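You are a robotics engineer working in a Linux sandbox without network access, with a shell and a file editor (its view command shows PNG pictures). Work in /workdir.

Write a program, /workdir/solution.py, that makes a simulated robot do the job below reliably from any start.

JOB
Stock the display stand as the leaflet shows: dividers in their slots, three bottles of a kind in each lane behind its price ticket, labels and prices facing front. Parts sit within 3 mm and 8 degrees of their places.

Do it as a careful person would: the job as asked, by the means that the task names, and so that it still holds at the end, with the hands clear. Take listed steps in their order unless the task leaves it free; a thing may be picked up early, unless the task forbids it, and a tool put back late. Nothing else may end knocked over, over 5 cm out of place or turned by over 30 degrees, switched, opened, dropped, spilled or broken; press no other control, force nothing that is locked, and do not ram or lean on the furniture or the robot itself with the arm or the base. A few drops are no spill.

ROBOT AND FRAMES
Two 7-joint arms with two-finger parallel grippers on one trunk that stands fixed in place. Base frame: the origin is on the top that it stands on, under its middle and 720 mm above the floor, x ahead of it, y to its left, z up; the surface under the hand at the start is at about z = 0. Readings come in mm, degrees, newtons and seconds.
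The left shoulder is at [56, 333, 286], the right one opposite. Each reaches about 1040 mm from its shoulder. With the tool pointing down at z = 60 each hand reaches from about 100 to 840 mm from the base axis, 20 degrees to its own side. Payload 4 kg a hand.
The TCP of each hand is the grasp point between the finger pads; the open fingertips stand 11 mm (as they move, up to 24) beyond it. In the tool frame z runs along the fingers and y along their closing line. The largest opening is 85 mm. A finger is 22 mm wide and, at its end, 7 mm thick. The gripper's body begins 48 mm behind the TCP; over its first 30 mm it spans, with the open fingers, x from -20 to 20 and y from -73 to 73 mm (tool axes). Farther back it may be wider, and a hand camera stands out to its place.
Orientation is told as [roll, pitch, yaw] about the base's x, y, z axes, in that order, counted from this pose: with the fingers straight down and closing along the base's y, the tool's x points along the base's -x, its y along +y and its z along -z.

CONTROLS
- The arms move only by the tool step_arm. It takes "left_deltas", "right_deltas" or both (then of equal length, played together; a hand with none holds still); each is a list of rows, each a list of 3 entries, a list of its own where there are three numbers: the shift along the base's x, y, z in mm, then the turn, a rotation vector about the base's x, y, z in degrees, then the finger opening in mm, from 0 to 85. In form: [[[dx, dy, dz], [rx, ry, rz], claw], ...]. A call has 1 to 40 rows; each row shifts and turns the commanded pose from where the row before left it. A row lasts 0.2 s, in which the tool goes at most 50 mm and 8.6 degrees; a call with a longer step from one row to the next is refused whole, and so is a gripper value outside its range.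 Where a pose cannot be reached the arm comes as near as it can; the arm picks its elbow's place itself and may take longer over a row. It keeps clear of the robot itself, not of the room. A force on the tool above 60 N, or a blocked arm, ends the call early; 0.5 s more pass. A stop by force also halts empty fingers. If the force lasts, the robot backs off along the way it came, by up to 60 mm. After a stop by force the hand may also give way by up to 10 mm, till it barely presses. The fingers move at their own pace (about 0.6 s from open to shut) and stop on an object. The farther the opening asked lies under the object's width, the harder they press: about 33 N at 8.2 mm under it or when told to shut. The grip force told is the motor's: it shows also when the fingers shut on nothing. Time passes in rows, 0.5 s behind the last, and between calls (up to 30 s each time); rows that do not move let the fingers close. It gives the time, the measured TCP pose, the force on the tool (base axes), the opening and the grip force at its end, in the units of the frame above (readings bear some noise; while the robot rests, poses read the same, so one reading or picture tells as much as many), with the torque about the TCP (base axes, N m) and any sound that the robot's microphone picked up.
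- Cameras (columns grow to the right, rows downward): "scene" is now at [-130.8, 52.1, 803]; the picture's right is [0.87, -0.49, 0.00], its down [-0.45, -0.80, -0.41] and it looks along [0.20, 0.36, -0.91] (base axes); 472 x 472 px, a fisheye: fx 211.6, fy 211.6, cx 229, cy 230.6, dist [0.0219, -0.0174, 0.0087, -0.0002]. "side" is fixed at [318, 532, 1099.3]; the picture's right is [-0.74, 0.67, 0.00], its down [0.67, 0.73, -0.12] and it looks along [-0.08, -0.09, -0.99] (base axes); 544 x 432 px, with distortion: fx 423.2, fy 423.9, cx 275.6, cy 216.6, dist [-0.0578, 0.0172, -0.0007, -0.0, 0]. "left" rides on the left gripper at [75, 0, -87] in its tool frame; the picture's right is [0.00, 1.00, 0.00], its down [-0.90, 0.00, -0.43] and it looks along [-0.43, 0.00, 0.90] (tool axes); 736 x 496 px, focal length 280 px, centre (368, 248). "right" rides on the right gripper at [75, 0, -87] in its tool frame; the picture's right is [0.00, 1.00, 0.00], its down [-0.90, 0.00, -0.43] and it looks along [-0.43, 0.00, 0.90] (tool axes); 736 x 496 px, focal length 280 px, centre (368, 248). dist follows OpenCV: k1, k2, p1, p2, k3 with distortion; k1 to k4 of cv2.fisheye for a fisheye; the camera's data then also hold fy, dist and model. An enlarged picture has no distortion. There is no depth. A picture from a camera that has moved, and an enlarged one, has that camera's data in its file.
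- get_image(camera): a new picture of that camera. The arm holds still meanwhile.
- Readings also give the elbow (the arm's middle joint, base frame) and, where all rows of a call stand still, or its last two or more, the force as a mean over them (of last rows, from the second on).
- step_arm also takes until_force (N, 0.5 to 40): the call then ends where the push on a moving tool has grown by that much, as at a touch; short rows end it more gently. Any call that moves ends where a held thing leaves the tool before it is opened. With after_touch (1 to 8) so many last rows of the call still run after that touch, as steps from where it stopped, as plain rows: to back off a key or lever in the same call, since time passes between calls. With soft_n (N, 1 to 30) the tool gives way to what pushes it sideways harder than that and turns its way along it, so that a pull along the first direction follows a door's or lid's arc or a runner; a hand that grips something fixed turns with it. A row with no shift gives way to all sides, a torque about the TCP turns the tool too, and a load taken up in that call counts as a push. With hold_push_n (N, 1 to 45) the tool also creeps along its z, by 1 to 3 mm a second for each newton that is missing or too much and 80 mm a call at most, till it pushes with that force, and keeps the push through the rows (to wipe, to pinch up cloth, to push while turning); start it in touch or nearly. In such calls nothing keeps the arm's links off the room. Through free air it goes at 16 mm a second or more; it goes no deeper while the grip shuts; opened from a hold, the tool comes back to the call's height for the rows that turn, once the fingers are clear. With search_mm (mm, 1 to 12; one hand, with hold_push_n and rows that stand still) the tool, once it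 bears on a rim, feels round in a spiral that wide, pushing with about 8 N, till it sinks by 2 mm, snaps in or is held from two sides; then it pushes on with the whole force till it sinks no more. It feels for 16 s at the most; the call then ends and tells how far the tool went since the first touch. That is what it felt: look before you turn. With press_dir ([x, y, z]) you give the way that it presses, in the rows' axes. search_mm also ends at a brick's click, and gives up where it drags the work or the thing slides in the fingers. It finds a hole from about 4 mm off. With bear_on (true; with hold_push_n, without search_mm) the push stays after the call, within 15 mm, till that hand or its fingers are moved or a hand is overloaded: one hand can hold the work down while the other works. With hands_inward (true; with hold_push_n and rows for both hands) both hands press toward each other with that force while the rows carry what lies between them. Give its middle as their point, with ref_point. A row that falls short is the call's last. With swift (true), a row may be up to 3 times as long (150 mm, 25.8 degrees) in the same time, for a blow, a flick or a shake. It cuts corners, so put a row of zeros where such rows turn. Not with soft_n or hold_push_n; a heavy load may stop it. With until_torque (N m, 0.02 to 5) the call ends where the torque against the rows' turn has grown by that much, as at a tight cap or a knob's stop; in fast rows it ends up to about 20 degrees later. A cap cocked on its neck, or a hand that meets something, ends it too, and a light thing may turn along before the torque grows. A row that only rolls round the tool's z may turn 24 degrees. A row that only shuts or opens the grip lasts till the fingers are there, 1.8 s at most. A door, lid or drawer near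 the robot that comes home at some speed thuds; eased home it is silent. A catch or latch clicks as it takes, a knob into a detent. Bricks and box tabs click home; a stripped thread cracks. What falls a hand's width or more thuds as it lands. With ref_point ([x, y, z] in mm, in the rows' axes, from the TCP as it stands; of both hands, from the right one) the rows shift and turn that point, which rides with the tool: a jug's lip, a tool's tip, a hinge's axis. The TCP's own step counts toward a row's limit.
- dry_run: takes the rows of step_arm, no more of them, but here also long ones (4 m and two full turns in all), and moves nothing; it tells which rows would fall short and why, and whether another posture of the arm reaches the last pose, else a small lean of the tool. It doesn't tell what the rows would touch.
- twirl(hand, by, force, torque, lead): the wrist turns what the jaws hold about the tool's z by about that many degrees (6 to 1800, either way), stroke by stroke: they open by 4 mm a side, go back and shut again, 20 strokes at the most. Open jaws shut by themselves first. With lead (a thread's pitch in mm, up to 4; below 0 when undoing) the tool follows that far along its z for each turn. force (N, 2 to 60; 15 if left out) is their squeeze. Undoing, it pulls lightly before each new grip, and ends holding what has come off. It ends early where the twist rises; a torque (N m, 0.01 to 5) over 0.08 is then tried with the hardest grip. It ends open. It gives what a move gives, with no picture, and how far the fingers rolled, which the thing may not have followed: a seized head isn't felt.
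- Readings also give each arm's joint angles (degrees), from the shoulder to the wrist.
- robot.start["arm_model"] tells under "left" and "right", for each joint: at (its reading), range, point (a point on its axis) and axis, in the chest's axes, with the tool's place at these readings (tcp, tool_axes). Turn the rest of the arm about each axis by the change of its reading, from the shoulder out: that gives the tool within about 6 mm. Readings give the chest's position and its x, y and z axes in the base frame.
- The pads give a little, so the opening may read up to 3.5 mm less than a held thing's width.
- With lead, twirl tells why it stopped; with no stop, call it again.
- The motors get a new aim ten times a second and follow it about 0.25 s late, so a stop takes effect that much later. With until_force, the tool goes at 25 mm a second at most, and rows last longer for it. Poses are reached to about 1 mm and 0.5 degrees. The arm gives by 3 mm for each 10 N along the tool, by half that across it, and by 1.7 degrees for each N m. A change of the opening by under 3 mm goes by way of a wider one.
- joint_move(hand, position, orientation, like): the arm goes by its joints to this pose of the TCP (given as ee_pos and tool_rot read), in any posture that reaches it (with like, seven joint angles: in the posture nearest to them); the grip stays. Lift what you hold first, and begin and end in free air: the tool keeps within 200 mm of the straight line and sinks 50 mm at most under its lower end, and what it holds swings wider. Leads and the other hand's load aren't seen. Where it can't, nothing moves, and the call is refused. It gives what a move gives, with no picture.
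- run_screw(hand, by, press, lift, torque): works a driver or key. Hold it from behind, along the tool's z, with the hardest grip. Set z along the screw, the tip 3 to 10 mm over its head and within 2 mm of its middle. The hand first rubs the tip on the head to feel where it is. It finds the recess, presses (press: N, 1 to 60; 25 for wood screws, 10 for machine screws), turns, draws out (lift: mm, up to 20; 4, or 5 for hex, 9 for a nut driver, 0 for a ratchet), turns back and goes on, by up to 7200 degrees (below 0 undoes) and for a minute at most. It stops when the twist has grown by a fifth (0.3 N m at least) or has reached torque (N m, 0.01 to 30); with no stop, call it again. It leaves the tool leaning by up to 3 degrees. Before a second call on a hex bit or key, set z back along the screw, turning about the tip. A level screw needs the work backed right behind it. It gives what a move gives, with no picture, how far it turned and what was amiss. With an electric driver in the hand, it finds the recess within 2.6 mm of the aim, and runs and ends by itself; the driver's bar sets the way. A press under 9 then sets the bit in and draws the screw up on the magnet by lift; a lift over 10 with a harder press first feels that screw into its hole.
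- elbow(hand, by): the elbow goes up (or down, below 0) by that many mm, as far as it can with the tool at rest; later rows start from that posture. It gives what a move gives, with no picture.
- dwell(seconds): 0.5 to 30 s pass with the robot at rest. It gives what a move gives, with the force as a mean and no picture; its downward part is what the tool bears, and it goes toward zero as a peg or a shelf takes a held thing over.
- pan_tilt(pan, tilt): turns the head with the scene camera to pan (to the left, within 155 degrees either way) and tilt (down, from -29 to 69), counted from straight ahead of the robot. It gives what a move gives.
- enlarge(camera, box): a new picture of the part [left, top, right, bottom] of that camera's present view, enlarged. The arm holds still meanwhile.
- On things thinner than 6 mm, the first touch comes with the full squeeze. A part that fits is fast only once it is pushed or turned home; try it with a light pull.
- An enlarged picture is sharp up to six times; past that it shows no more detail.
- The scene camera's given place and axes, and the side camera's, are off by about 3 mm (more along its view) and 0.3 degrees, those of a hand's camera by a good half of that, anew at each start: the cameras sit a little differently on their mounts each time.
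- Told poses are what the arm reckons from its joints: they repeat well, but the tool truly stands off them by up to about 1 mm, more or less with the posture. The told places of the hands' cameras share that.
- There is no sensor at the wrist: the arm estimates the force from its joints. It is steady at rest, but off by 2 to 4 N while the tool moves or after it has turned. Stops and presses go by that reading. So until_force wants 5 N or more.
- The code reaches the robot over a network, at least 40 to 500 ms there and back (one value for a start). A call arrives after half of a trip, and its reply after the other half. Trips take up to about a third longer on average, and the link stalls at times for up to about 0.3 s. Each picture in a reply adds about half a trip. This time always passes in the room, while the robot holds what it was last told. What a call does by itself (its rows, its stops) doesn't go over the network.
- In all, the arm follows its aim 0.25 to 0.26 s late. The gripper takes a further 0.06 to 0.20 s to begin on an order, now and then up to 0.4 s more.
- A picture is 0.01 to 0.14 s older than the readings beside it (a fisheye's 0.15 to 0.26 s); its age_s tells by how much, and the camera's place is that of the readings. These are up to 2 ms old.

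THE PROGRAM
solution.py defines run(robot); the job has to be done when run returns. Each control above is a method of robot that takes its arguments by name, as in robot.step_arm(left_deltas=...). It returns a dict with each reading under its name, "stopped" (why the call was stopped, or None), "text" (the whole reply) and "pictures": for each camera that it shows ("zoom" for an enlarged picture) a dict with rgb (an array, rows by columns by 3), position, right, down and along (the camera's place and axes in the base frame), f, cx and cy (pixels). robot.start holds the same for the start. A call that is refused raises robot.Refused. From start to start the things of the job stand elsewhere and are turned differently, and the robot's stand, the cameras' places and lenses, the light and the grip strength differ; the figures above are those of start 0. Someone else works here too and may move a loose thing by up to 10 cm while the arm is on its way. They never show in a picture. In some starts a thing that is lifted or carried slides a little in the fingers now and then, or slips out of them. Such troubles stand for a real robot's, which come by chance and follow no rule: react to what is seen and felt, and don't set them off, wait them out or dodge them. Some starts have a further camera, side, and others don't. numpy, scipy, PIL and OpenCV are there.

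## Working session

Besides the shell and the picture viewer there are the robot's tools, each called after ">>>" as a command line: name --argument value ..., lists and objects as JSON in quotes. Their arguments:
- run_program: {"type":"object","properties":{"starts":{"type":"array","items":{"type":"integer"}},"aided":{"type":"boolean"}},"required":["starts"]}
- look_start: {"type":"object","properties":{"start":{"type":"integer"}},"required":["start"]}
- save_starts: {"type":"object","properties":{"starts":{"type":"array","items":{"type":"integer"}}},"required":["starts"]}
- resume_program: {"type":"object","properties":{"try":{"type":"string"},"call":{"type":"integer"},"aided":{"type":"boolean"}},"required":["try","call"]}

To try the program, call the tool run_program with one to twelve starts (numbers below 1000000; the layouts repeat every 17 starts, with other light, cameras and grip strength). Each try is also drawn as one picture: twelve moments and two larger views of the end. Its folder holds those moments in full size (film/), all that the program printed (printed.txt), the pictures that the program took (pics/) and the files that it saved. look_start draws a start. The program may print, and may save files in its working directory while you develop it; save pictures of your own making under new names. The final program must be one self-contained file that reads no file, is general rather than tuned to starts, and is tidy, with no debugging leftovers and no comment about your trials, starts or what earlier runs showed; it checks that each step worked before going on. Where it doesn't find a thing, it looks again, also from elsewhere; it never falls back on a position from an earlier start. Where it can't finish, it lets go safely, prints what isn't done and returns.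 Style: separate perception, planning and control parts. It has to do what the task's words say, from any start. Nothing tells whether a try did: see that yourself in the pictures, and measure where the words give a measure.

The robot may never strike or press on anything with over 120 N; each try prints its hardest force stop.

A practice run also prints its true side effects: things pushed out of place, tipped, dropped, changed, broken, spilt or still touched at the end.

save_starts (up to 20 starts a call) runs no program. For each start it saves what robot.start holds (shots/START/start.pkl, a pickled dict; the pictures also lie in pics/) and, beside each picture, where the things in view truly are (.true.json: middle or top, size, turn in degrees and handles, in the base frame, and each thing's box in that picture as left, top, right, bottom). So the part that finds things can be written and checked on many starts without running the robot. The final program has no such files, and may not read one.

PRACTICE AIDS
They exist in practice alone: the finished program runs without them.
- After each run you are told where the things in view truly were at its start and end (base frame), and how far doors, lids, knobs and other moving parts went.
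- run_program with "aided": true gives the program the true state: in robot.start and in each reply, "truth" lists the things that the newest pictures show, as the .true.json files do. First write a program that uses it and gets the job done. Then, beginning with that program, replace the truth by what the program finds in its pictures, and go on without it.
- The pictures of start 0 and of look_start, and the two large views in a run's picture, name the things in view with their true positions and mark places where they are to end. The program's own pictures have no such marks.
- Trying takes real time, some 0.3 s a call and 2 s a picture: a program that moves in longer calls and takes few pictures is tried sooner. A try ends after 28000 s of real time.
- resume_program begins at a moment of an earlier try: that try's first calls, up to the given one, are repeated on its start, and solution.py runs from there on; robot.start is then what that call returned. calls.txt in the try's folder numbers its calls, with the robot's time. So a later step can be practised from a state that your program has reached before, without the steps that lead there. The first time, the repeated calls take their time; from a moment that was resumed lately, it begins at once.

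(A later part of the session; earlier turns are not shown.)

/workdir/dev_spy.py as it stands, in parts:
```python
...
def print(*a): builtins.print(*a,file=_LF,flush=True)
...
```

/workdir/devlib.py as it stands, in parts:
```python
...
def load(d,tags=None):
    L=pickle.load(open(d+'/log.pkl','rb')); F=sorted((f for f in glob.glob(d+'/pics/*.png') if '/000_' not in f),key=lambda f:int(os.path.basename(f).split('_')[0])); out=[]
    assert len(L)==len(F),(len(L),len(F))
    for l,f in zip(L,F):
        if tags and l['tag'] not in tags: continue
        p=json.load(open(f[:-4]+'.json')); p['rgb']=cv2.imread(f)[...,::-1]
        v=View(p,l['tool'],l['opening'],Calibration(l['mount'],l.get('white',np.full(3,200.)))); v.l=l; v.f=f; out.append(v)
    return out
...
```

```bash
cd /workdir && cat src/34_planner.py src/40_control.py
```

```text
ABOVE_BOTTLES = 138.0
HOVER = 45.0


def towards(azimuth, tilt):
    """The direction that is tilted from straight up toward an azimuth."""
    return (turn(Z * azimuth) @ turn(Y * tilt))[:3, 2]


def slant_costs(tools):
    """The cost of tool poses for slanting so much that the wrist comes low."""
    slant = angle_between(tools[:, :3, 2], -Z)
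    return np.where(slant < 68, 2 * np.maximum(slant - 50, 0), np.inf)


class Planner:
    """Chooses arms, grasps, views and routes, and learns to shun poses that have failed."""

    def __init__(self, arms):
        self.arms, self.scene, self.failures = arms, None, []
        self.body = [MAST] + [cylinder(50, 0, 700).at(shift(*arm.reach.shoulder[:2])) for arm in arms]
        self.random = np.random.default_rng(0)

    def other(self, arm):
        return self.arms[arm is self.arms[0]]

    def things(self, arm, without=None):
        """What may be in an arm's way or sight: the known things, and the other hand if that offers a part."""
        other = self.other(arm)
        offering = [solid.at(other.pose) for solid in hand_solids(other.opening)] if other.load else []
        return offering + (self.scene.solids(without) if self.scene else [])

    def shun(self, arm, tool):
        self.failures.append((arm, tool))

    def _strain(self, arm, tools):
        """The cost of tool poses for joints near their ends and for earlier failures; endless out of reach."""
        margin = arm.reach.margin(tools)
        costs = np.where(margin > -4, np.maximum(20 - margin, 0) + 8 * np.maximum(3 - margin, 0), np.inf)
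        for failed in (tool for who, tool in self.failures if who is arm):
            costs += 100 * np.maximum(1 - np.linalg.norm((tools - failed)[:, :3] * [1.6, 1.6, 1.6, 0.02], axis=(1, 2)), 0)
        return costs

    def _crowding(self, tools, points, solids, wanted):
        """The cost of tool poses for having less room than wanted; endless where the hand would touch."""
        clutter = self.scene.clutter
        room = clearance(tools, points, solids + self.body + [TABLE] + ([clutter.wall] if clutter else []), wanted)
        unknown = clutter.room(moved_by_each(tools, points[::5])).min(1) if clutter else 20
        return np.where(room > 1.2, 25 * (1 - room / wanted) + 2 * np.clip(20 - unknown, 0, 40), np.inf)

    def route(self, arm, goal, load, start=None):
        """Three legs, up, across and down: as low as clears everything, and round the robot's body."""
        start, last_joint = (arm.pose, arm.last_joint) if start is None else (start, None)
        points = load.points if load else hand_points(WIDE_OPEN)
        things = self.things(arm, load.part if load else None) + [TABLE]
        lowest = max(min(start[2, 3], goal[2, 3]), 0 if load else ABOVE_BOTTLES + fingertip(0))
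        options = []
        for height in np.arange(lowest, max(lowest + 150, 340), 12):
            path = arm.reach.swing(raised(start, height), raised(goal, height), last_joint)
            bow = np.sin(np.linspace(0, np.pi, len(path))) ** 0.7
            for _ in range(6):
                room = clearance(path, points[::3], self.body, 45.0)
                if room.min() > min(room[0], room[-1]) - 0.5:
                    break
                path[1:-1, 0, 3] += 25 * bow[1:-1]
            options.append((clearance(path, points, things, 14.0).min(), path))
            if options[-1][0] >= 14:
                break
        path = max(options, key=lambda option: option[0])[1]
        return list(path[:1]), list(path[1:]), [goal]

    def sight_lines(self, arm, part):
        """The slanting directions from which a part is seen best."""
        lines = np.array([towards(azimuth, 38) for azimuth in range(0, 360, 20)])
        points, things = moved(part.pose, part.shape.core), self.things(arm, part)
        worth = np.array([1 - hidden(things, part.middle + 270 * line, points).mean() for line in lines])
        if not part.is_bottle:
            worth *= np.minimum(abs(lines @ part.pose[:3, 1]), 0.45)
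        return lines[worth >= 0.8 * worth.max()]

    def viewpoints(self, arm, points, lines, distance, near):
        """Tool poses, best first, that show the points from one of some directions and are turned like a near one."""
        turns = [turn(tilt) @ turn(Z * yaw) for yaw in range(0, 360, 20) for tilt in grid(*2 * [range(-40, 41, 20)], [0])]
        sights = unit(np.array([(-0.15, 0, 1), (-0.45, 0, 1), (-0.8, 0, 1), (-0.2, -0.5, 1), (-0.2, 0.5, 1)]))
        tools, sights = np.repeat(turns @ near, len(sights), axis=0), np.tile(sights, (len(turns), 1))
        tools[:, :3, 3] = points.mean(0) - dot(tools[:, :3, :3], (CAMERA + distance * sights)[:, None])
        shown = arm.lens.shows(moved_by_each(inverse(tools), points).reshape(-1, 3)).reshape(len(tools), -1)
        costs = (self._strain(arm, tools) + 100 * (1 - shown.mean(1)) + 0.15 * angle_between(tools[:, :3, 2], -Z)
                 + 1.5 * angle_between(-dot(tools[:, :3, :3], sights[:, None])[:, None], lines).min(1)
                 + 0.06 * abs(arm.reach.spin(tools) - arm.reach.spin(near))
                 + np.maximum(ABOVE_BOTTLES + fingertip(0) - tools[:, 2, 3], 0))
        best = np.argsort(costs)[:200]
        costs = costs[best] + self._crowding(tools[best], hand_points(WIDE_OPEN), self.things(arm), 50.0)
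        return tools[best[np.argsort(costs)][np.sort(costs) < np.inf]]

    def _handling_costs(self, arm, part, pose):
        """The cost of holding a part at a pose with each grasp, and of lifting it clear from there."""
        grasps = grasps_of(part.shape)
        tools = pose @ np.array([grasp.pose for grasp in grasps])
        lifted = shift(z=ABOVE_BOTTLES if part.is_bottle else 100) @ tools
        costs = np.maximum(self._strain(arm, tools), self._strain(arm, lifted)) + slant_costs(tools)
        for fingers in {grasp.fingers for grasp in grasps}:
            chosen = (costs < np.inf) & [grasp.fingers == fingers for grasp in grasps]
            if chosen.any():
                costs[chosen] += self._crowding(tools[chosen], closing_points(*fingers), self.scene.solids(part), 8.0)
        return costs

    def placings(self, arm, part, place):
        """For each grasp, the cost of setting a part into a place, and the part's pose there in the stand's frame."""
        grasps = grasps_of(part.shape)
        if not part.is_like(place) or (part.is_bottle and part.tilt > 20) or self.scene.is_blocked(place, part):
            return np.full(len(grasps), np.inf), None
        costs = np.array([self._handling_costs(arm, part, self.scene.stand @ pose) for pose in place.twins])
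        return np.where([grasp.final for grasp in grasps], costs.min(0), np.inf), np.array(place.twins)[costs.argmin(0)]

    def _onward_costs(self, part, direct):
        """For each arm and grasp, the cost of bringing a part to its place when it may be regrasped:
        a bottle is stood on the table for that, and a plate goes from hand to hand."""
        if part.is_bottle:
            return {arm: np.minimum(direct[arm], 200) for arm in self.arms}
        costs = direct
        for _ in range(3):
            costs = {arm: np.minimum(direct[arm], (handover_costs(part.shape) + costs[self.other(arm)]).min(1))
                     for arm in self.arms}
        return costs

    def choose(self, parts, place, active):
        """The best (arm, part, grasp, pose in the stand) for filling a place with one of some parts, or None.

        The pose is None if the part has to be regrasped on its way.
        """
        options = []
        for part in parts:
            grasps = grasps_of(part.shape)
            taking = {arm: self._handling_costs(arm, part, part.pose) + [grasp.cost + 15 * (arm is not active) for grasp in grasps]
                      for arm in self.arms}
            placing = {arm: self.placings(arm, part, place) for arm in self.arms}
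            onward = direct = {arm: placing[arm][0] for arm in self.arms}
            if min((taking[arm] + direct[arm]).min() for arm in self.arms) > 180:
                onward = self._onward_costs(part, direct)
            for arm in self.arms:
                best = np.argmin(taking[arm] + onward[arm])
                pose = placing[arm][1][best] if onward[arm][best] == direct[arm][best] < np.inf else None
                options.append((taking[arm][best] + onward[arm][best], (arm, part, grasps[best], pose)))
        cost, choice = min(options, key=lambda option: option[0], default=(np.inf, None))
        return choice if cost < np.inf else None

    def handover(self, giver, place):
        """The grasp with which the other hand should take a held plate, and the plate's pose for that, or None."""
        taker, part, grasps = self.other(giver), giver.load.part, grasps_of(giver.load.part.shape)
        onward = self._onward_costs(part, {arm: self.placings(arm, part, place)[0] for arm in self.arms})
        costs = handover_costs(part.shape)[grasps.index(giver.load.grasp)] + onward[taker]
        poses = np.tile(np.eye(4), (30000, 1, 1))
        poses[:, :3, :3] = Rotation.from_quat(self.random.normal(size=(len(poses), 4))).as_matrix()
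        poses[:, :3, 3] = self.random.uniform((280, -100, 240), (440, 100, 330), (len(poses), 3))
        for grasp in (grasps[index] for index in np.argsort(costs)[:8] if costs[index] < np.inf):
            strain = 0
            for arm, tools in ((giver, poses @ inverse(giver.load.pose)), (taker, poses @ grasp.pose)):
                strain += self._strain(arm, tools) + self._strain(arm, tools @ shift(z=-2 * HOVER))
                strain += angle_between(tools[:, :3, 2], np.array([0.2, -arm.outward, -1]))
            if strain.min() < 160:
                return grasp, poses[strain.argmin()]
        return None

    def resting_pose(self, arm):
        """A pose for a held part on a bare spot of the table near the stand, upright if the hold allows it, or None."""
        load, spots = arm.load, self.scene.clutter.bare_spots(50)
        final = [grasp.final or not load.part.is_bottle for grasp in grasps_of(load.part.shape)]
        for posture in (np.eye(4), lying(load.part.shape, -load.pose[2, :3])):
            size = np.linalg.norm(moved(posture, load.part.shape.corners)[:, :2], axis=1).max()
            free = spots[np.min([solid.distance(spots + 10 * Z) for solid in self.scene.solids() + self.body], axis=0) > size + 35]
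            free = free[np.argsort(np.linalg.norm(free - self.scene.stand[:3, 3], axis=1))[:900:3]]
            poses = np.array([upright(*spot, yaw) @ posture for spot in free for yaw in range(0, 360, 30)]).reshape(-1, 4, 4)
            tools = poses @ inverse(load.pose)
            costs = (self._strain(arm, tools) + self._strain(arm, shift(z=ABOVE_BOTTLES) @ tools) + slant_costs(tools)
                     + 0.1 * np.linalg.norm((poses - self.scene.stand)[:, :3, 3], axis=1))
            for column in self.body:
                costs += np.maximum(270 - np.linalg.norm(poses[:, :2, 3] - column.middle[:2], axis=1), 0)
            for index in (index for index in np.argsort(costs)[:400] if costs[index] < np.inf):
                if (self._crowding(tools[[index]], load.grasp.points, self.scene.solids(), 15.0)[0] < 20
                        and min(self._handling_costs(each, load.part, poses[index])[final].min() for each in self.arms) < 18):
                    return poses[index]
        return None


# ======================================================================================
# Control: moving the arms, and the steps of handling a part
# ======================================================================================

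class Setback(Exception):
    """A step did not work out; the job looks again and plans anew."""


class Arm:
    """One arm with its gripper and camera. All moves start from the measured pose."""

    def __init__(self, robot, side):
        self.robot, self.side = robot, side
        model = robot.start["arm_model"][side]
        self.reach = Reach(np.add(robot.start["chest position"], [*model["point"][0][:2], model["point"][1][2]]))
        self.outward = np.sign(self.reach.shoulder[1])
        self._bearing_sign = np.sign(model["axis"][0][2])
        self._spin_sign = np.sign(np.dot(model["axis"][6], model["tool_axes"][2]))
        self._read(robot.start)
        self.claw, self.load = WIDE_OPEN, None
        self.calibration = Calibration(np.eye(4), np.full(3, 200.0))
        self.lens = Lens(self.look())

    def _read(self, reply):
        self.pose = shift(*reply[f"{self.side}_ee_pos"])
        self.pose[:3, :3] = Rotation.from_euler("xyz", reply[f"{self.side}_tool_rot"], degrees=True).as_matrix()
        self.pose = self.pose @ TOOL_DOWN
        joints = reply[f"{self.side}_joint angles"]
        self.twist, self.last_joint = abs(joints[2]), self._spin_sign * joints[6]
        self.opening = float(np.clip(reply[f"{self.side}_width"], 0, WIDE_OPEN))
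        return reply

    def look(self, points=None):
        """A new picture, enlarged on some points if they are given."""
        if points is None:
            picture = self.robot.get_image(camera=self.side)["pictures"][self.side]
        else:
            box = self.lens.box(moved(inverse(self.pose), points))
            picture = self.robot.enlarge(camera=self.side, box=box)["pictures"]["zoom"]
        return View(picture, self.pose, self.opening, self.calibration)

    def _rows(self, legs, stride, twist=8.0):
        """Rows along legs, each a list of poses, with even steps inside each leg."""
        rows, here = [], self.pose
        for leg in legs:
            poses = [here, *leg]
            efforts = [max(gap(a, b) / stride, np.linalg.norm(turn_between(a, b)) / twist, 1e-6)
                       for a, b in zip(poses, poses[1:])]
            progress = np.r_[0, np.cumsum(efforts)]
            for mark in np.linspace(0, progress[-1], int(np.ceil(progress[-1])) + 1)[1:]:
                i = min(np.searchsorted(progress, mark), len(efforts)) - 1
                share, (a, b) = (mark - progress[i]) / efforts[i], poses[i:i + 2]
                there = turn(share * turn_between(a, b)) @ a
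                there[:3, 3] = a[:3, 3] + share * (b - a)[:3, 3]
                rows.append([(there - here)[:3, 3].round(3).tolist(), turn_between(here, there).round(3).tolist(), self.claw])
                here = there
        return rows

    def _step(self, rows, **limits):
        reply = self._read(self.robot.step_arm(**{f"{self.side}_deltas": rows}, **limits))
        if self.load and ("left the tool" in (reply["stopped"] or "") or not self.holds(self.load.grasp.width)):
            name, self.load = self.load.part.name, None
            raise Setback(f"the {name} slipped out of the {self.side} hand")
        return reply

    def holds(self, width):
        return max(width - 5, width / 2) < self.opening < width + 3

    def follow(self, *legs, stride=40.0, **limits):
        """Moves along the legs; returns why it ended early, or None."""
        rows = self._rows(legs, stride)
        for first in range(0, len(rows), 40):
            reply = self._step(rows[first:first + 40], **limits)
            if reply["stopped"]:
                return reply["stopped"]
        goal = legs[-1][-1]
        return "out of reach" if gap(self.pose, goal) > 6 or np.linalg.norm(turn_between(self.pose, goal)) > 4 else None

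    def move(self, *legs, **settings):
        trouble = self.follow(*legs, **settings)
        if trouble:
            raise Setback(f"the {self.side} arm stopped: {trouble}")

    def creep(self, goal, stride=5.0):
        """Goes slowly toward a goal till it is there or touches something; returns the mm that are left."""
        for _ in range(6):
            before = self.pose
            if not self.follow([goal], stride=stride, until_force=7) or min(gap(self.pose, before), gap(self.pose, goal)) < 1.5:
                break
        return gap(self.pose, goal)

    def can_follow(self, *legs):
        """Asks the robot, without moving, whether it could go along the legs."""
        rows = next(rows for rows in (self._rows(legs, 40.0 * k, 10.0 * k) for k in itertools.count(1)) if len(rows) <= 40)
        try:
            return "every row is in reach" in self.robot.dry_run(**{f"{self.side}_deltas": rows})["text"]
        except self.robot.Refused:
            return False

    def grip(self, claw):
        self.claw = float(claw)
        self.follow([self.pose])

    def ease_open(self, claw):
        """Opens step by step, so that no pad drags the part along."""
        for step in sorted({min(self.opening + 1.2, claw), min(self.opening + 4.3, claw), claw}):
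            self.grip(min(step, WIDE_OPEN))

    def reposture(self, station):
        """Goes by its joints to a station, with the elbow straight above the arm."""
        like = [self._bearing_sign * self.reach.bearing(station), 15, 0, 80, 0, 85, self._spin_sign * self.reach.spin(station)]
        orientation = Rotation.from_matrix((station @ TOOL_DOWN)[:3, :3]).as_euler("xyz", degrees=True)
        try:
            self._read(self.robot.joint_move(hand=self.side, position=station[:3, 3].tolist(),
                                             orientation=orientation.tolist(), like=[float(angle) for angle in like]))
        except self.robot.Refused:
            self.move(self.reach.swing(self.pose, station, self.last_joint))
        if gap(self.pose, station) > 10:
            raise Setback(f"the {self.side} arm did not get to its station")
```

```bash
cd /workdir && cat t55.py && cat dev_spy.py && cat dev_drop.py dev_plates.py && cat t53.py
```

```text
# ticket reading on logged inspections / first surveys
exec(open('devlib.py').read())
_r=read_ticket; O=[]
def read_ticket(t,V,o=()):
    y=0
    for side in (-1,1):
        s=tones_of(V,face_points(t,side,range(-22,23,4),range(15,28,3)),side*t.pose[:3,1],o); y+=side*(likeness(s,YELLOW)-likeness(s,t.product.ticket_paint)).sum()
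    O.append((y,sum(lettering(t,37,v,o)-lettering(t,5,v,o) for v in V))); return _r(t,V,o)
for d in sys.argv[1:]:
    L=lazy(d); G=[list(g) for k,g in itertools.groupby(L,key=lambda l:l['tag']) if 'inspect' in k]; O.clear()
    V,cal=first_survey(d); sc=scene_of(view_of(next(l for l in L if l['parts']))); cal(sc.stand); sc.holders=[s for p in sc.parts if not p.is_bottle for s in holder_of(p)]
    for p in sc.parts:
        if p.shape is TICKET: sc._find_front(p,V)
    A=np.array(O); O.clear()
    for g in G[1:6]:
        V=[view_of(l) for l in g[:3]]; sc=scene_of(V[0]); sc.parts=[p for p in sc.parts]; sc.inspect(V)
    B=np.array(O).reshape(-1,2); print(d[5:],'survey yellow',A[:,0].round(),'up',A[:,1].round(1),'inspect',len(B),'yellow<=%.0f'%B[:,0].max(initial=-999),'up',np.sort(B[:,1])[:4].round(1),flush=True)


import pickle,builtins,time,sys,traceback
_LF=open('log.txt','w')
def print(*a): builtins.print(*a,file=_LF,flush=True)
CALLS=[]; SPY=[]; LIMIT=2300
class Spy:
    def __init__(s,robot): s.r=robot; s.start=robot.start; s.Refused=robot.Refused; s.truth=robot.start.get('truth'); s.n=0; s.t=0; SPY.append(s)
    def __getattr__(s,k):
        def f(**kw):
            try: r=getattr(s.r,k)(**kw)
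            except s.Refused as e: print('   ! refused',k,str(e)[:200]); raise
            if s.t>LIMIT: raise SystemError('too long')
            s.n+=1; s.t=r.get('time_s',s.t)
            if r.get('truth') is not None: s.truth=r['truth']
            CALLS.append((k,kw,{a:b for a,b in r.items() if a!='pictures'}))
            if k in('step_arm','joint_move'):
                ex=[l for l in r['text'].split('\n') if l.split(':')[0] not in s.start and 'allow a turn' not in l and 'mean force' not in l]
                if ex or r['stopped']: print('   !',s.n,[e[:130] for e in ex])
            if k=='joint_move': print('   jm',s.n,kw['hand'],r[kw['hand']+'_joint angles'])
            if k=='dry_run' and 'every row is in reach' not in r['text']: print('   dry',s.n,r['text'][:230].replace('\n',' '))
            return r
        return f
def true_parts(truth):
    out=[];stand=None
    for t in truth:
        pr=next((p for p in PRODUCTS if p.name in t['name']),None)
        T=upright(*t['centre'][:2],t['foot_top_z'][0],t['yaw'])
        if 'stand' in t['name']: stand=T
        elif 'divider' in t['name']: out.append(Part(DIVIDER,None,T@turn(Z*90)))
        elif 'ticket' in t['name']: out.append(Part(TICKET,None,T))
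        elif pr: out.append(Part(pr.bottle,pr,T))
    return stand,out
LOG=[]
_look=Arm.look
def look(self,points=None):
    tag='/'.join(f.name for f in traceback.extract_stack()[:-1] if f.name in('survey','_calibrate','inspect','examine','take','insert','_check_load','set_down','hand_over'))
    sc=JOB[0].scene if JOB else None
    P=lambda p:(p.name,p.pose.copy())
    v=_look(self,points); LOG.append(dict(tag=tag,n=self.robot.n,side=self.side,tool=v.tool,opening=v.opening,mount=self.calibration.mount,white=self.calibration.white,truth=self.robot.truth,
        stand=sc and sc.stand,parts=sc and [P(p) for p in sc.parts],load=self.load and (self.load.part.name,self.load.pose))); return v
Arm.look=look
JOB=[]; FITS=[]
def wrap(owner,name,before=None,after=None):
    g=globals(); f=g[name] if owner is None else getattr(owner,name)
    def w(*a,**k):
        b=before(*a,**k) if before else None
        r=f(*a,**k)
        if after: after(r,b,*a,**k)
        return r
    if owner is None: g[name]=w
    else: setattr(owner,name,w)
def terr(part):
    T=[t for t in SPY[0].truth or [] if part.name.split()[-1] in t['name']]
    if not T: return ''
    t=min(T,key=lambda t:np.linalg.norm(t['centre']-part.middle))
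    return 'terr %s yaw %.0f tilt %.0f/%.0f'%((part.middle-t['centre']).round(1),wrapped(heading(part.pose[:3,0])-t['yaw'],90 if part.shape is DIVIDER else 360),part.tilt,t['tilt'])
def stamp(): return '[%d %.0fs cpu%.0f]'%(SPY[0].n,SPY[0].t,time.process_time())
def gname(g,shape): return 'g%d w%.0f/%.0f lean%.0f'%(grasps_of(shape).index(g),g.width,g.opening,angle_between(g.pose[:3,2],-Z))
def sc_state(sc): return ' '.join('%.1f/%.0f'%sc.occupant(p).miss(sc.on_stand(p)) if sc.occupant(p) else '-' for p in sc.places)
def true_state(sc):
    if not SPY[0].truth: return ''
    S,P=true_parts(SPY[0].truth)
    if S is None: return ''
    return ' '.join('%.1f/%.0f'%m if m[0]<20 else '-' for m in (min([q.miss(p.at(S@p.pose)) for q in P if q.shape is p.shape]+[(99,0)]) for p in sc.places))
wrap(EdgeFit,'refine',None,lambda r,b,*a,**k:FITS.append((r.support,r.count,r.numbers)))
wrap(Job,'run',lambda s:JOB.append(s))
wrap(Job,'fill',lambda s,p:print('==',stamp(),p.name,s.scene.places.index(p)))
wrap(Job,'_read_survey',lambda *a:print('survey',stamp()),lambda r,b,s,v:print('surveyed',stamp(),r,*([] if not s.scene else ['\n      %s %s %s'%(p.name,p.middle.round(),terr(p)) for p in s.scene.parts if p.tilt>3]),*['\n      TRUE %s %s tilt %s'%(t['name'],t['centre'],t['tilt']) for t in SPY[0].truth or [] if t['tilt']>4]))
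wrap(None,'find_mount',None,lambda r,b,*a:print('mount',moved(r[0],CAMERA)-CAMERA,turn_between(np.eye(4),r[0]),round(r[1],2)))
wrap(Hands,'can_take',None,lambda r,b,s,arm,part,g,goal:print('   can_take',r,arm.side,part.name,part.middle.round(),gname(g,part.shape),'direct' if goal is not None else 'regrasp','twist',arm.twist))
wrap(None,'find_slide',None,lambda r,b,p,v:print('   slide',r[::2],FITS[-1][2][1::2].round(1),'sup %.2f'%FITS[-1][0],terr(p.at(p.pose@shift(*r)))))
wrap(None,'measure',lambda p,*a:p.middle,lambda r,b,p,v,*a:any(f.name in('examine','take') or f.name=='inspect' and not r for f in traceback.extract_stack()) and print('   measure',r>0,p.name,len(v),(p.middle-b).round(1),'sup %.2f'%FITS[-1][0],terr(p)))
wrap(None,'read_label',None,lambda r,b,*a:any(f.name in('examine','insert','inspect_label') for f in traceback.extract_stack()) and print('   label %.1f %.0f'%r))
wrap(None,'see_held_bottle',None,lambda r,b,p,v,o:print('   in hand',FITS[-1][2][:3].round(1),'sup %.2f'%FITS[-1][0],'w',v.opening,terr(p.at(r))))
wrap(None,'off_centre',None,lambda r,b,p,v,o:print('   off centre %.1f sup %.2f'%(r,FITS[-1][0])))
wrap(Scene,'measure_stand',None,lambda r,b,*a:print('   stand',FITS[-1][2].round(1),'sup %.2f n%.0f'%FITS[-1][:2]))
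wrap(Scene,'inspect',None,lambda r,b,s,v:print('INSPECT',stamp(),r,sc_state(s),'\n   true',true_state(s)))
wrap(Hands,'_release',lambda s,arm,pose:print('   release',stamp(),moved(inverse(pose),(arm.pose@arm.load.pose)[:3,3]),CALLS[-1][2].get(arm.side+'_contact_force')))
wrap(Planner,'handover',None,lambda r,b,s,g,p:print('   handover',stamp(),g.side,r and (gname(r[0],g.load.part.shape),r[1][:3,3].round())))
wrap(Planner,'resting_pose',None,lambda r,b,s,a:print('   rest',stamp(),r is not None and (r[:3,3].round(),r[:3,2])))
Job.MOST_SETBACKS=5
def run(robot):
    np.set_printoptions(suppress=True,precision=2,linewidth=200)
    try: Job(Spy(robot)).run(); print('END',stamp())
    except Exception: print(traceback.format_exc()); raise
    finally: pickle.dump(LOG,open('log.pkl','wb')); pickle.dump(CALLS,open('calls.pkl','wb'))


LIMIT=3000; Job.MOST_SETBACKS=8
DROP=dict(armed=None,n=0,rng=None,last=False)
P_BOTTLE,P_PLATE,MOST_DROPS=0.5,0.0,4
def _arm_drop(s,arm,pose):
    if DROP['rng'] is None: DROP['rng']=np.random.default_rng(int(SPY[0].start['pictures']['left']['rgb'].sum()))
    g=DROP['rng']
    if DROP['n']<MOST_DROPS and g.random()<(P_BOTTLE if arm.load.part.is_bottle else P_PLATE): DROP['armed']=g.uniform(0.15,1.05)
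wrap(Hands,'insert',_arm_drop)
_step0=Arm._step
def _step(self,rows,**limits):
    f,DROP['armed']=DROP['armed'],None
    if f is None or not self.load: return _step0(self,rows,**limits)
    DROP['n']+=1; k=int(f*len(rows)); w=self.opening+12
    rows=(rows+[[[0,0,0],[0,0,0],0]]*3)[:k+2]; rows=rows[:k]+[[r[0],r[1],w] for r in rows[k:]]
    self._read(self.robot.step_arm(**{self.side+'_deltas':rows})); name,self.load=self.load.part.name,None
    raise Setback('FORCED drop of %s %.2f at %s stand %s'%(name,f,self.pose[:3,3].round(),moved(inverse(JOB[0].scene.stand),self.pose[:3,3])[:2].round()))
Arm._step=_step
_try0=Job._try; SAME=[]
def _try(self,*steps):
    n=DROP['n']; filled=self.scene and sum(bool(self.scene.occupant(p)) for p in self.scene.places)
    r=_try0(self,*steps)
    if len(steps)==3:
        SAME.append(n==DROP['n'] and filled==(self.scene and sum(bool(self.scene.occupant(p)) for p in self.scene.places)))
        if SAME[-2:]==[True,True]: raise SystemError('no progress')
    return r
Job._try=_try

P_BOTTLE,P_PLATE,MOST_DROPS=0,0,3
Job.STAGE_ENDS=(4,7)
def _p(s,arm,pose):
    global P_PLATE
    P_PLATE=0.6 if arm.load.part.shape is TICKET else 0.15
wrap(Hands,'insert',_p)
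# verbose replay of re-surveys for plates
import sys; sys.argv[0]='x'; exec(open('t38.py').read())
_c=Scene._likelihood; R=[]; IMS=[]
def c(s,p,v):
    m=p.middle; r=_c(s,p,v)
    if v is not s.first_views: R.append((r,p,m))
    return r
Scene._likelihood=c
for a in sys.argv[1:]:
    d,*ks=a.split(':'); out,H=resurveys('runs/'+d.replace('_','_start'))
    for k in map(int,ks) if ks else range(len(out)):
        t=time.time(); R.clear(); V,sc=replay(*out[k],H); T={}
        if os.environ.get('I'): V+=[view_of(l) for l in out[k][1][:3] if 'inspect' in l['tag']]
        sc.survey(V)
        for v in V:
            for x in v.l['truth'] or []: T[x['name'],tuple(np.round(np.array(x['centre'])/20))]=x
        print(d,k,'%.0fs'%(time.time()-t),'missing',[n for n,p in KINDS.items() if sc.missing(p)],'TRUE',[(x['name'][:12],x['centre'],x['tilt']) for x in T.values() if x['tilt']>4])
        n=0
        for r,p,m in sorted(R,key=lambda x:-x[0]):
            x=min(T.values(),key=lambda x:np.linalg.norm(x['centre']-p.middle)); e=p.middle-x['centre']
            if p.tilt<1 and x['tilt']<4 and (np.linalg.norm(e)<4 or p.name=='lutein bottle'): continue
            n+=1
            if n<=int(os.environ.get('N',3)) or p in sc.parts: print('  ','*' if p in sc.parts else ' ','%.2f'%r,p.name,p.middle.round(),e.round(1),'%.0f/%.0f'%(p.tilt,x['tilt']),flush=True)
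        if os.environ.get('D'):
            for p in [p for p in sc.loose() if p.tilt>1]:
                for v in best_views(V,moved(p.pose,p.shape.core),sc.solids(p)):
                    c0=(v.project(p.middle)+.5)*3; s=3*(p.shape.length*.5+40)*v.focal/np.linalg.norm(v.eye-p.middle)
                    IMS.append(cv2.resize(cv2.getRectSubPix(draw(v,[(p.shape,p.pose)],3),(int(2*s),int(2*s)),tuple(map(float,c0))),(260,260),interpolation=cv2.INTER_CUBIC))
if IMS: sheet(IMS,5)
```

```bash
cd /workdir && grep -n -i -A14 "handover" runs/025_start202/log.txt | cut -c1-220 | head -70
```

```text
53:   handover [196 448s cpu169] right ('g121 w4/14 lean0', array([305.,  92., 287.]))
54-   jm 198 left [-20.4, 14.5, -0.7, 76.1, 0.5, 89.4, 23.1]
55-   measure True divider 1 [-1.4 -0.5 -1.2] sup 0.57 terr [-1.4 -0.3 -2.2] yaw -4 tilt 50/130
56-   measure True divider 2 [ 2.2 -0.3  0.9] sup 0.62 terr [ 0.8 -0.6 -1.2] yaw -4 tilt 50/130
57-   can_take True left divider [311. 107. 301.] g121 w4/14 lean0 regrasp twist 20.1
58-   ! 206 ['stops so far: 1', 'stopped in row 22 (left hand): the arm was blocked (hand on the other arm); the commanded pose is now the measured one']
59-Setback: the left arm stopped: stopped in row 22 (left hand): the arm was blocked (hand on the other arm); the commanded pose is now the measured one
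60-Traceback (most recent call last):
61-  File "solution.py", line 2446, in run
62-    try: Job(Spy(robot)).run(); print('END',stamp())
63-         ~~~~~~~~~~~~~~~~~~~^^
64-  File "solution.py", line 2409, in w
65-    r=f(*a,**k)
66-  File "solution.py", line 2203, in run
67-    if self._try(self.free_hands, self.survey, self.stock):
```

```bash
cd /workdir && cat src/14_gripper.py src/32_grasps.py src/30_kinematics.py
```

```text
TABLE = block((-2000, 2000), (-2000, 2000), (-50, 0))
MAST = block((-150, 35), (-40, 40), (0, 900))
CAMERA = np.array([75.0, 0.0, -87.0])
WIDE_OPEN = 85.0


def fingertip(opening):
    """How far the fingertips stand beyond the TCP: the fingers swing forward as they shut."""
    return np.sqrt(57.5**2 - (opening / 2 - 5.7) ** 2) - 33.1


def gripper_solids(opening):
    """The palm, finger links and fingers in the tool frame."""
    half, tip = opening / 2, fingertip(opening)
    knuckle = -63.5 - 24 * opening / 85
    finger = [(half, tip), (half, tip - 38), (half + 16, tip - 38), (half + 13, tip - 14), (half + 7.5, tip)]
    links = np.float32([(half + 3, tip - 38), (half + 16, tip - 38), (half + 31, tip - 48), (half + 2, tip - 48),
                        (8, -75), (62 + opening / 14, knuckle + 3), (62 + opening / 14, knuckle - 6), (30, -92)])
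    side = [along_x(finger, (-11, 11)), along_x(cv2.convexHull(links)[:, 0], (-18, 18))]
    return [block((-31, 31), (-42, 42), (-92, -64))] + side + [solid.at(turn(Z * 180)) for solid in side]


CAMERA_AND_WRIST = [block((55, 100), (-22, 22), (-125, -75)), block((0, 85), (-50, 50), (-230, -150)),
                    block((-38, 38), (-38, 38), (-350, -92))]


def hand_solids(opening):
    return gripper_solids(opening) + CAMERA_AND_WRIST


@functools.lru_cache(None)
def hand_points(opening):
    """Points all over the gripper, its camera and the wrist, in the tool frame."""
    return np.vstack([solid.edge_points(10)[0] for solid in gripper_solids(opening)]
                     + [solid.edge_points(25)[0] for solid in CAMERA_AND_WRIST]
                     + [solid.corners for solid in hand_solids(opening)])


def clearance(poses, points, solids, enough=20.0):
    """For each pose of the tool, the room that its points keep from the solids."""
    points = moved_by_each(np.asarray(poses), points)
    room, low, high = np.full(points.shape[:2], enough), points.min((0, 1)) - enough, points.max((0, 1)) + enough
    for solid in solids:
        first, last = solid.corners.min(0), solid.corners.max(0)
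        if (first < high).all() and (last > low).all():
            near = ((points > first - enough) & (points < last + enough)).all(-1)
            room[near] = np.minimum(room[near], solid.distance(points[near]))
    return room.min(1)


def roomiest(poses, points, solids, enough=20.0):
    """The index of the first of some tool poses that has enough room, or else of the one with the most."""
    return clearance(poses, points, solids, enough).argmax()


@dataclass(eq=False)
class Grasp:
    """The tool's pose in a part's frame, the part's width there, and the opening to come and go with.

    With a final grasp the part can be set into the stand. Over the length "wedge" the fingertips
    may brush what stands beside the part.
    """
    pose: np.ndarray
    width: float
    opening: float
    cost: float
    final: bool = False
    wedge: float = 0.0

    @property
    def fingers(self):
        return self.width, self.opening, self.wedge

    @property
    def points(self):
        return closing_points(*self.fingers)


@functools.lru_cache(None)
def closing_points(width, opening, wedge):
    """The open hand and the shut fingers, whose very tips may touch what a part lies on."""
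    shut = hand_points(width)
    return np.vstack([hand_points(opening), shut[shut[:, 2] > -20] - 3 * Z]) - wedge * Z


def pinch(point, yaw, lean, depth, width):
    """The tool leaning about its closing line, its pads on a point and reaching depth below it."""
    beyond = (depth - 11 * abs(np.sin(np.radians(lean)))) / np.cos(np.radians(lean))
    return upright(*point, yaw) @ turn(Y * lean) @ TOOL_DOWN @ shift(z=beyond - fingertip(width))


def cap_grasps(bottle):
    width = round(2 * bottle.cap_radius)
    return [Grasp(pinch(Z * (bottle.height - 9), yaw, lean, 10 + abs(lean) / 15, width), width, width + 8, abs(lean), True)
            for yaw in range(0, 360, 15) for lean in range(-60, 61, 15)]


def side_grasps(bottle):
    """A lying bottle held across its body or cap: fully, by the fingertips, or, in a lane, by its upper side."""
    rings = [(bottle.radius, height) for height in (20, 40, bottle.label[1] - 6)] + [(bottle.cap_radius, bottle.height - 9)]
    grasps = []
    for (radius, height), yaw, half in itertools.product(rings, range(0, 360, 15), (0, 180)):
        width, chord = round(2 * radius), round(2 * np.sqrt(radius**2 - 12**2))
        ways = [(lean, depth, width, width + spare, cost + abs(lean), 0)
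                for depth, spare, cost in ((8, 8, 110), (1, 4, 170)) for lean in (-20, 0, 20)]
        for lean, depth, width, opening, cost, wedge in ways + [(0, -12, chord - 2, min(chord + 4, 47.5), 250, 9)]:
            pose = upright(0, 0, height, yaw) @ turn(Y * (90 + lean)) @ pinch(0 * Z, half, 0, depth, width)
            grasps.append(Grasp(pose, width, opening, cost + abs(height - 50) / 5, wedge=wedge))
    return grasps


def face_grasps(plate):
    """A plate pinched between its faces: over its top edge, or else over one of the others."""
    offsets, depth, most = ((0, -12, 12, -30, 30, -55, 55), 13, 40) if plate is DIVIDER else ((0,), 9, 60)
    grasps = []
    for x, yaw, lean in itertools.product(offsets, (0, 180), range(-most, most + 1, 10)):
        pose = pinch((x, 0, plate.height - depth), yaw, lean, depth + abs(lean) / 15, plate.thickness)
        corner = moved(inverse(pose), (np.sign(pose[0, 0]) * plate.length / 2, 0, plate.height)) - CAMERA
        end_in_sight = -0.55 < corner[0] / corner[2] < 0.2
        grasps.append(Grasp(pose, plate.thickness, 14, abs(lean) + abs(x) / 2 + 30 * (not end_in_sight), True))
    for roll, yaw, lean in itertools.product((-90, 90, 180), (0, 180), (-30, 0, 30)):
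        edge = (plate.height if roll == 180 else plate.length) / 2
        pose = shift(z=plate.height / 2) @ turn(Y * roll) @ pinch(Z * (edge - 8), yaw, lean, 8, plate.thickness)
        grasps.append(Grasp(pose, plate.thickness, 14, 20 + abs(lean) / 2 + edge / 3, False))
    return grasps


def edge_grasps(plate):
    """A plate held between two opposite edges: as it lies flat, or a ticket as it stands."""
    ways = ([(x, 0, plate.height) for x in (0, -25, 25, -60, 60)] if plate is DIVIDER
            else [(0, 0, plate.height), (0, 90, plate.length)])
    grasps = [Grasp(shift(z=plate.height / 2) @ turn(X * side) @ pinch(X * x, yaw + half, lean, plate.thickness / 2 + 1.3, width),
                    width, width + 18, 30 + 2 * abs(lean) + abs(x) / 2, False)
              for x, yaw, width in ways for side in (-90, 90) for half in (0, 180) for lean in (-20, 0, 20)]
    if plate is TICKET:
        grasps += [Grasp(pinch(Z * (plate.height - 12), yaw, lean, 12, plate.length), plate.length, plate.length + 12,
                         10 + abs(lean) / 3, False) for yaw in (-90, 90) for lean in range(-60, 61, 15)]
    return grasps


@functools.lru_cache(None)
def grasps_of(shape):
    kinds = (cap_grasps, side_grasps) if isinstance(shape, BottleShape) else (face_grasps, edge_grasps)
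    return [grasp for kind in kinds for grasp in kind(shape)]


@functools.lru_cache(None)
def handover_costs(plate):
    """What it costs to pass a plate from each grasp (rows) to each grasp of the other hand (columns)."""
    grasps = grasps_of(plate)
    takers = np.array([grasp.pose for grasp in grasps if grasp.width == plate.thickness])
    costs = np.full((len(grasps), len(grasps)), np.inf)
    for row, giver in zip(costs, grasps):
        angles = angle_between(giver.pose[:3, 2], takers[:, :3, 2])
        apart = np.flatnonzero((angles > 55) & (angles < 125))
        if len(apart):
            solids = hand_solids(giver.width) + gripper_solids(giver.opening)
            room = clearance(inverse(giver.pose) @ takers[apart], hand_points(24), solids)
            row[apart] = np.where(room > 3, 150 + 4 * (20 - room) + abs(angles[apart] - 95), np.inf)
    return costs + [grasp.cost for grasp in grasps]


class Load:
    """A part in a hand: its pose in the tool frame, as gripped and as last seen, and where it could be put back."""

    def __init__(self, part, grasp, pose, origin=None):
        self.part, self.grasp, self.origin = part, grasp, origin
        self.gripped = self.pose = pose

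    @property
    def points(self):
        return np.vstack([hand_points(self.grasp.width), moved(self.pose, self.part.shape.skin)])


# ======================================================================================
# Planning: reach, clearance and the choice of grasps and views
# ======================================================================================

class Reach:
    """What one arm can reach with its elbow up, and paths that swing round its base."""

    UPPER_ARM, FOREARM, HAND = 420.8, 314.3, 309.5

    def __init__(self, shoulder):
        self.shoulder = np.asarray(shoulder, float)

    def _wrist(self, poses):
        return poses[..., :3, 3] - self.HAND * poses[..., :3, 2] - self.shoulder

    def bearing(self, pose):
        return heading(self._wrist(pose))

    def spin(self, poses):
        """The tool's turn about its own axis, counted from the middle of the last joint's range."""
        elbow_axis = unit(np.cross(Z, self._wrist(poses)))
        return angle_about(poses[..., :3, 2], -elbow_axis, poses[..., :3, 1])

    def margin(self, poses):
        """Degrees left to the nearest joint limit or singular posture; below 0 is out of reach."""
        wrist, tool = self._wrist(poses), poses[..., :3, 2]
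        span = np.linalg.norm(wrist, axis=-1)
        upper, fore = self.UPPER_ARM, self.FOREARM
        elbow_bend = np.degrees(np.arccos(np.clip((span**2 - upper**2 - fore**2) / (2 * upper * fore), -1, 1)))
        dip = np.arccos(np.clip((span**2 + fore**2 - upper**2) / (2 * span * fore), -1, 1))[..., None]
        elbow_axis = unit(np.cross(Z, wrist))
        forearm = unit(wrist) * np.cos(dip) + np.cross(elbow_axis, unit(wrist)) * np.sin(dip)
        wrist_axis = unit(np.cross(forearm, tool))
        wrist_bend = angle_between(forearm, tool)
        forearm_roll = angle_about(forearm, elbow_axis, wrist_axis)
        spin = self.spin(poses)
        last_joint = spin - angle_about(tool, elbow_axis, wrist_axis)
        radius = np.linalg.norm(wrist[..., :2], axis=-1)
        return np.min([elbow_bend - 20, 141 - elbow_bend, wrist_bend - 18, 112 - wrist_bend,
                       75 - abs(forearm_roll), 160 - abs(spin), 160 - abs(last_joint), (radius - 170) / 4], axis=0)

    def _coordinates(self, pose):
        wrist = self._wrist(pose)
        lean = turn(-Z * heading(wrist))[:3, :3] @ pose[:3, 2]
        return np.array([heading(wrist), np.hypot(*wrist[:2]), pose[2, 3], self.spin(pose), *lean])

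    def _pose(self, coordinates):
        bearing, radius, height, spin = coordinates[:4]
        tool = unit(coordinates[4:])
        across = unit(-Y + tool * tool[1])
        pose = shift(radius + self.HAND * tool[0], self.HAND * tool[1], height)
        pose[:3, :3] = np.column_stack([np.cross(across, tool), across, tool])
        return upright(*self.shoulder[:2], 0, bearing) @ pose @ turn(Z * spin)

    def swing(self, start, goal, last_joint=None):
        """Poses from start to goal that cut across where they can, but go round the arm's base
        and keep the last joint in its range."""
        first, last = self._coordinates(start), self._coordinates(goal)
        if last_joint is not None:
            first[3] = last_joint + wrapped(first[3] - last_joint)
        shares = np.linspace(0, 1, 2 + int(np.linalg.norm((last - first) * [0.8, 0.1, 0.1, 0.2, 12, 12, 12])))
        path = first + np.outer(shares, last - first)
        sweep = np.radians(np.clip(abs(last[0] - first[0]), 1, 170))
        chord = np.sin(sweep) / (np.sin(sweep * (1 - shares)) / first[1] + np.sin(sweep * shares) / last[1])
        path[:, 1] = np.maximum(chord, np.minimum(path[:, 1], 300))
        return np.array([self._pose(coordinates) for coordinates in path])

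    def station(self, bearing, radius, height, spin):
        """A pose with the tool pointing down, given by its bearing and distance from the arm's base."""
        return self._pose(np.array([bearing, radius, height, spin, 0, 0, -1.0]))


class Lens:
    """What a hand camera shows of points that are given in its tool's frame."""

    def __init__(self, view):
        self.from_tool = inverse(view.told) @ view.tool
        self.focal, self.centre, self.size = view.focal, view.centre, view.size

    def pixels(self, points):
        local = moved(self.from_tool, points)
        return self.centre + self.focal * local[:, :2] / np.maximum(local[:, 2:], 1.0)

    def shows(self, points):
        pixels = self.pixels(points)
        return ((pixels > 8) & (pixels < self.size - 8)).all(1) & ~hidden(gripper_solids(WIDE_OPEN), CAMERA, points, 3)

    def box(self, points, border=45):
        """The part of the picture to enlarge so as to show the points."""
        pixels = np.clip(self.pixels(points), 0, self.size)
        size = np.clip(np.ptp(pixels, axis=0) + 2 * border, self.size / 4, self.size)
        size = self.size * (size / self.size).max()
        corner = np.clip((pixels.min(0) + pixels.max(0) - size) / 2, 0, self.size - size)
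        return [int(value) for value in (*corner, *(corner + size))]
```

```bash
cd /workdir && cat > t56.py <<'E'
exec(open('devlib.py').read())
import pickle
C=pickle.load(open('runs/025_start202/calls.pkl','rb'))
for i in range(196,207):
    if i>=len(C): break
    k,kw,r=C[i]
    print(i+1,k,[ (a,len(b)) if a.endswith('deltas') else (a,b) for a,b in kw.items()], r.get('left_ee_pos'),r.get('left_tool_rot'),r.get('right_ee_pos'),r.get('right_tool_rot'),r.get('right_elbow'))
k,kw,r=C[205]
rows=kw['left_deltas']
print(np.cumsum([x[0] for x in rows],axis=0).round())
E
python3 t56.py
```

```text
197 step_arm [('right_deltas', 29)] [60.4, 749.5, 380.4] [-0.1, 0.0, -0.2] [307.3, 96.5, 315.4] [39.9, 2.8, -15.6] [202.0, -378.1, 679.1]
198 joint_move [('hand', 'left'), ('position', [454.47090073008155, 473.6484601967809, 380.0]), ('orientation', [0.0, 0.0, 176.4734240223261]), ('like', [-20.000000000000004, 15.0, 0.0, 80.0, 0.0, 85.0, 23.526575977633716])] [454.5, 473.4, 379.9] [-0.3, -0.1, 176.7] [307.2, 96.5, 315.3] [39.9, 2.8, -15.7] [202.0, -378.1, 679.1]
199 dry_run [('left_deltas', 11)] None None None None None
200 step_arm [('left_deltas', 10)] [399.7, 141.6, 427.5] [10.2, 1.0, -174.9] [307.3, 96.5, 315.3] [39.9, 2.8, -15.7] [202.0, -378.1, 679.1]
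201 enlarge [('camera', 'left'), ('box', [172, 171, 573, 441])] None None None None None
202 dry_run [('left_deltas', 20)] None None None None None
203 step_arm [('left_deltas', 23)] [266.6, 204.4, 467.2] [6.9, -17.2, 12.8] [307.2, 96.5, 315.3] [39.9, 2.8, -15.7] [202.0, -378.1, 679.1]
204 enlarge [('camera', 'left'), ('box', [0, 0, 465, 313])] None None None None None
205 dry_run [('left_deltas', 21)] None None None None None
206 step_arm [('left_deltas', 22)] [332.5, 136.2, 348.9] [53.0, -8.3, 156.7] [335.8, 91.6, 319.8] [40.5, 4.2, -19.3] [207.8, -383.1, 676.0]
[[  -0.   -0.    0.]
 [  -2.   -0.   -7.]
 [  -4.   -1.  -13.]
 [  -6.   -4.  -20.]
 [  -9.   -7.  -26.]
 [ -11.  -11.  -32.]
 [ -12.  -17.  -38.]
 [ -13.  -23.  -44.]
 [ -13.  -30.  -50.]
 [ -12.  -37.  -56.]
 [ -15.  -42.  -62.]
 [ -19.  -46.  -68.]
 [ -21.  -51.  -74.]
 [ -22.  -56.  -80.]
 [ -21.  -61.  -86.]
 [ -19.  -65.  -91.]
 [ -16.  -69.  -97.]
 [  -1.  -73. -103.]
 [  21.  -76. -109.]
 [  47.  -75. -115.]
 [  78.  -72. -121.]
 [ 113.  -64. -127.]]
```

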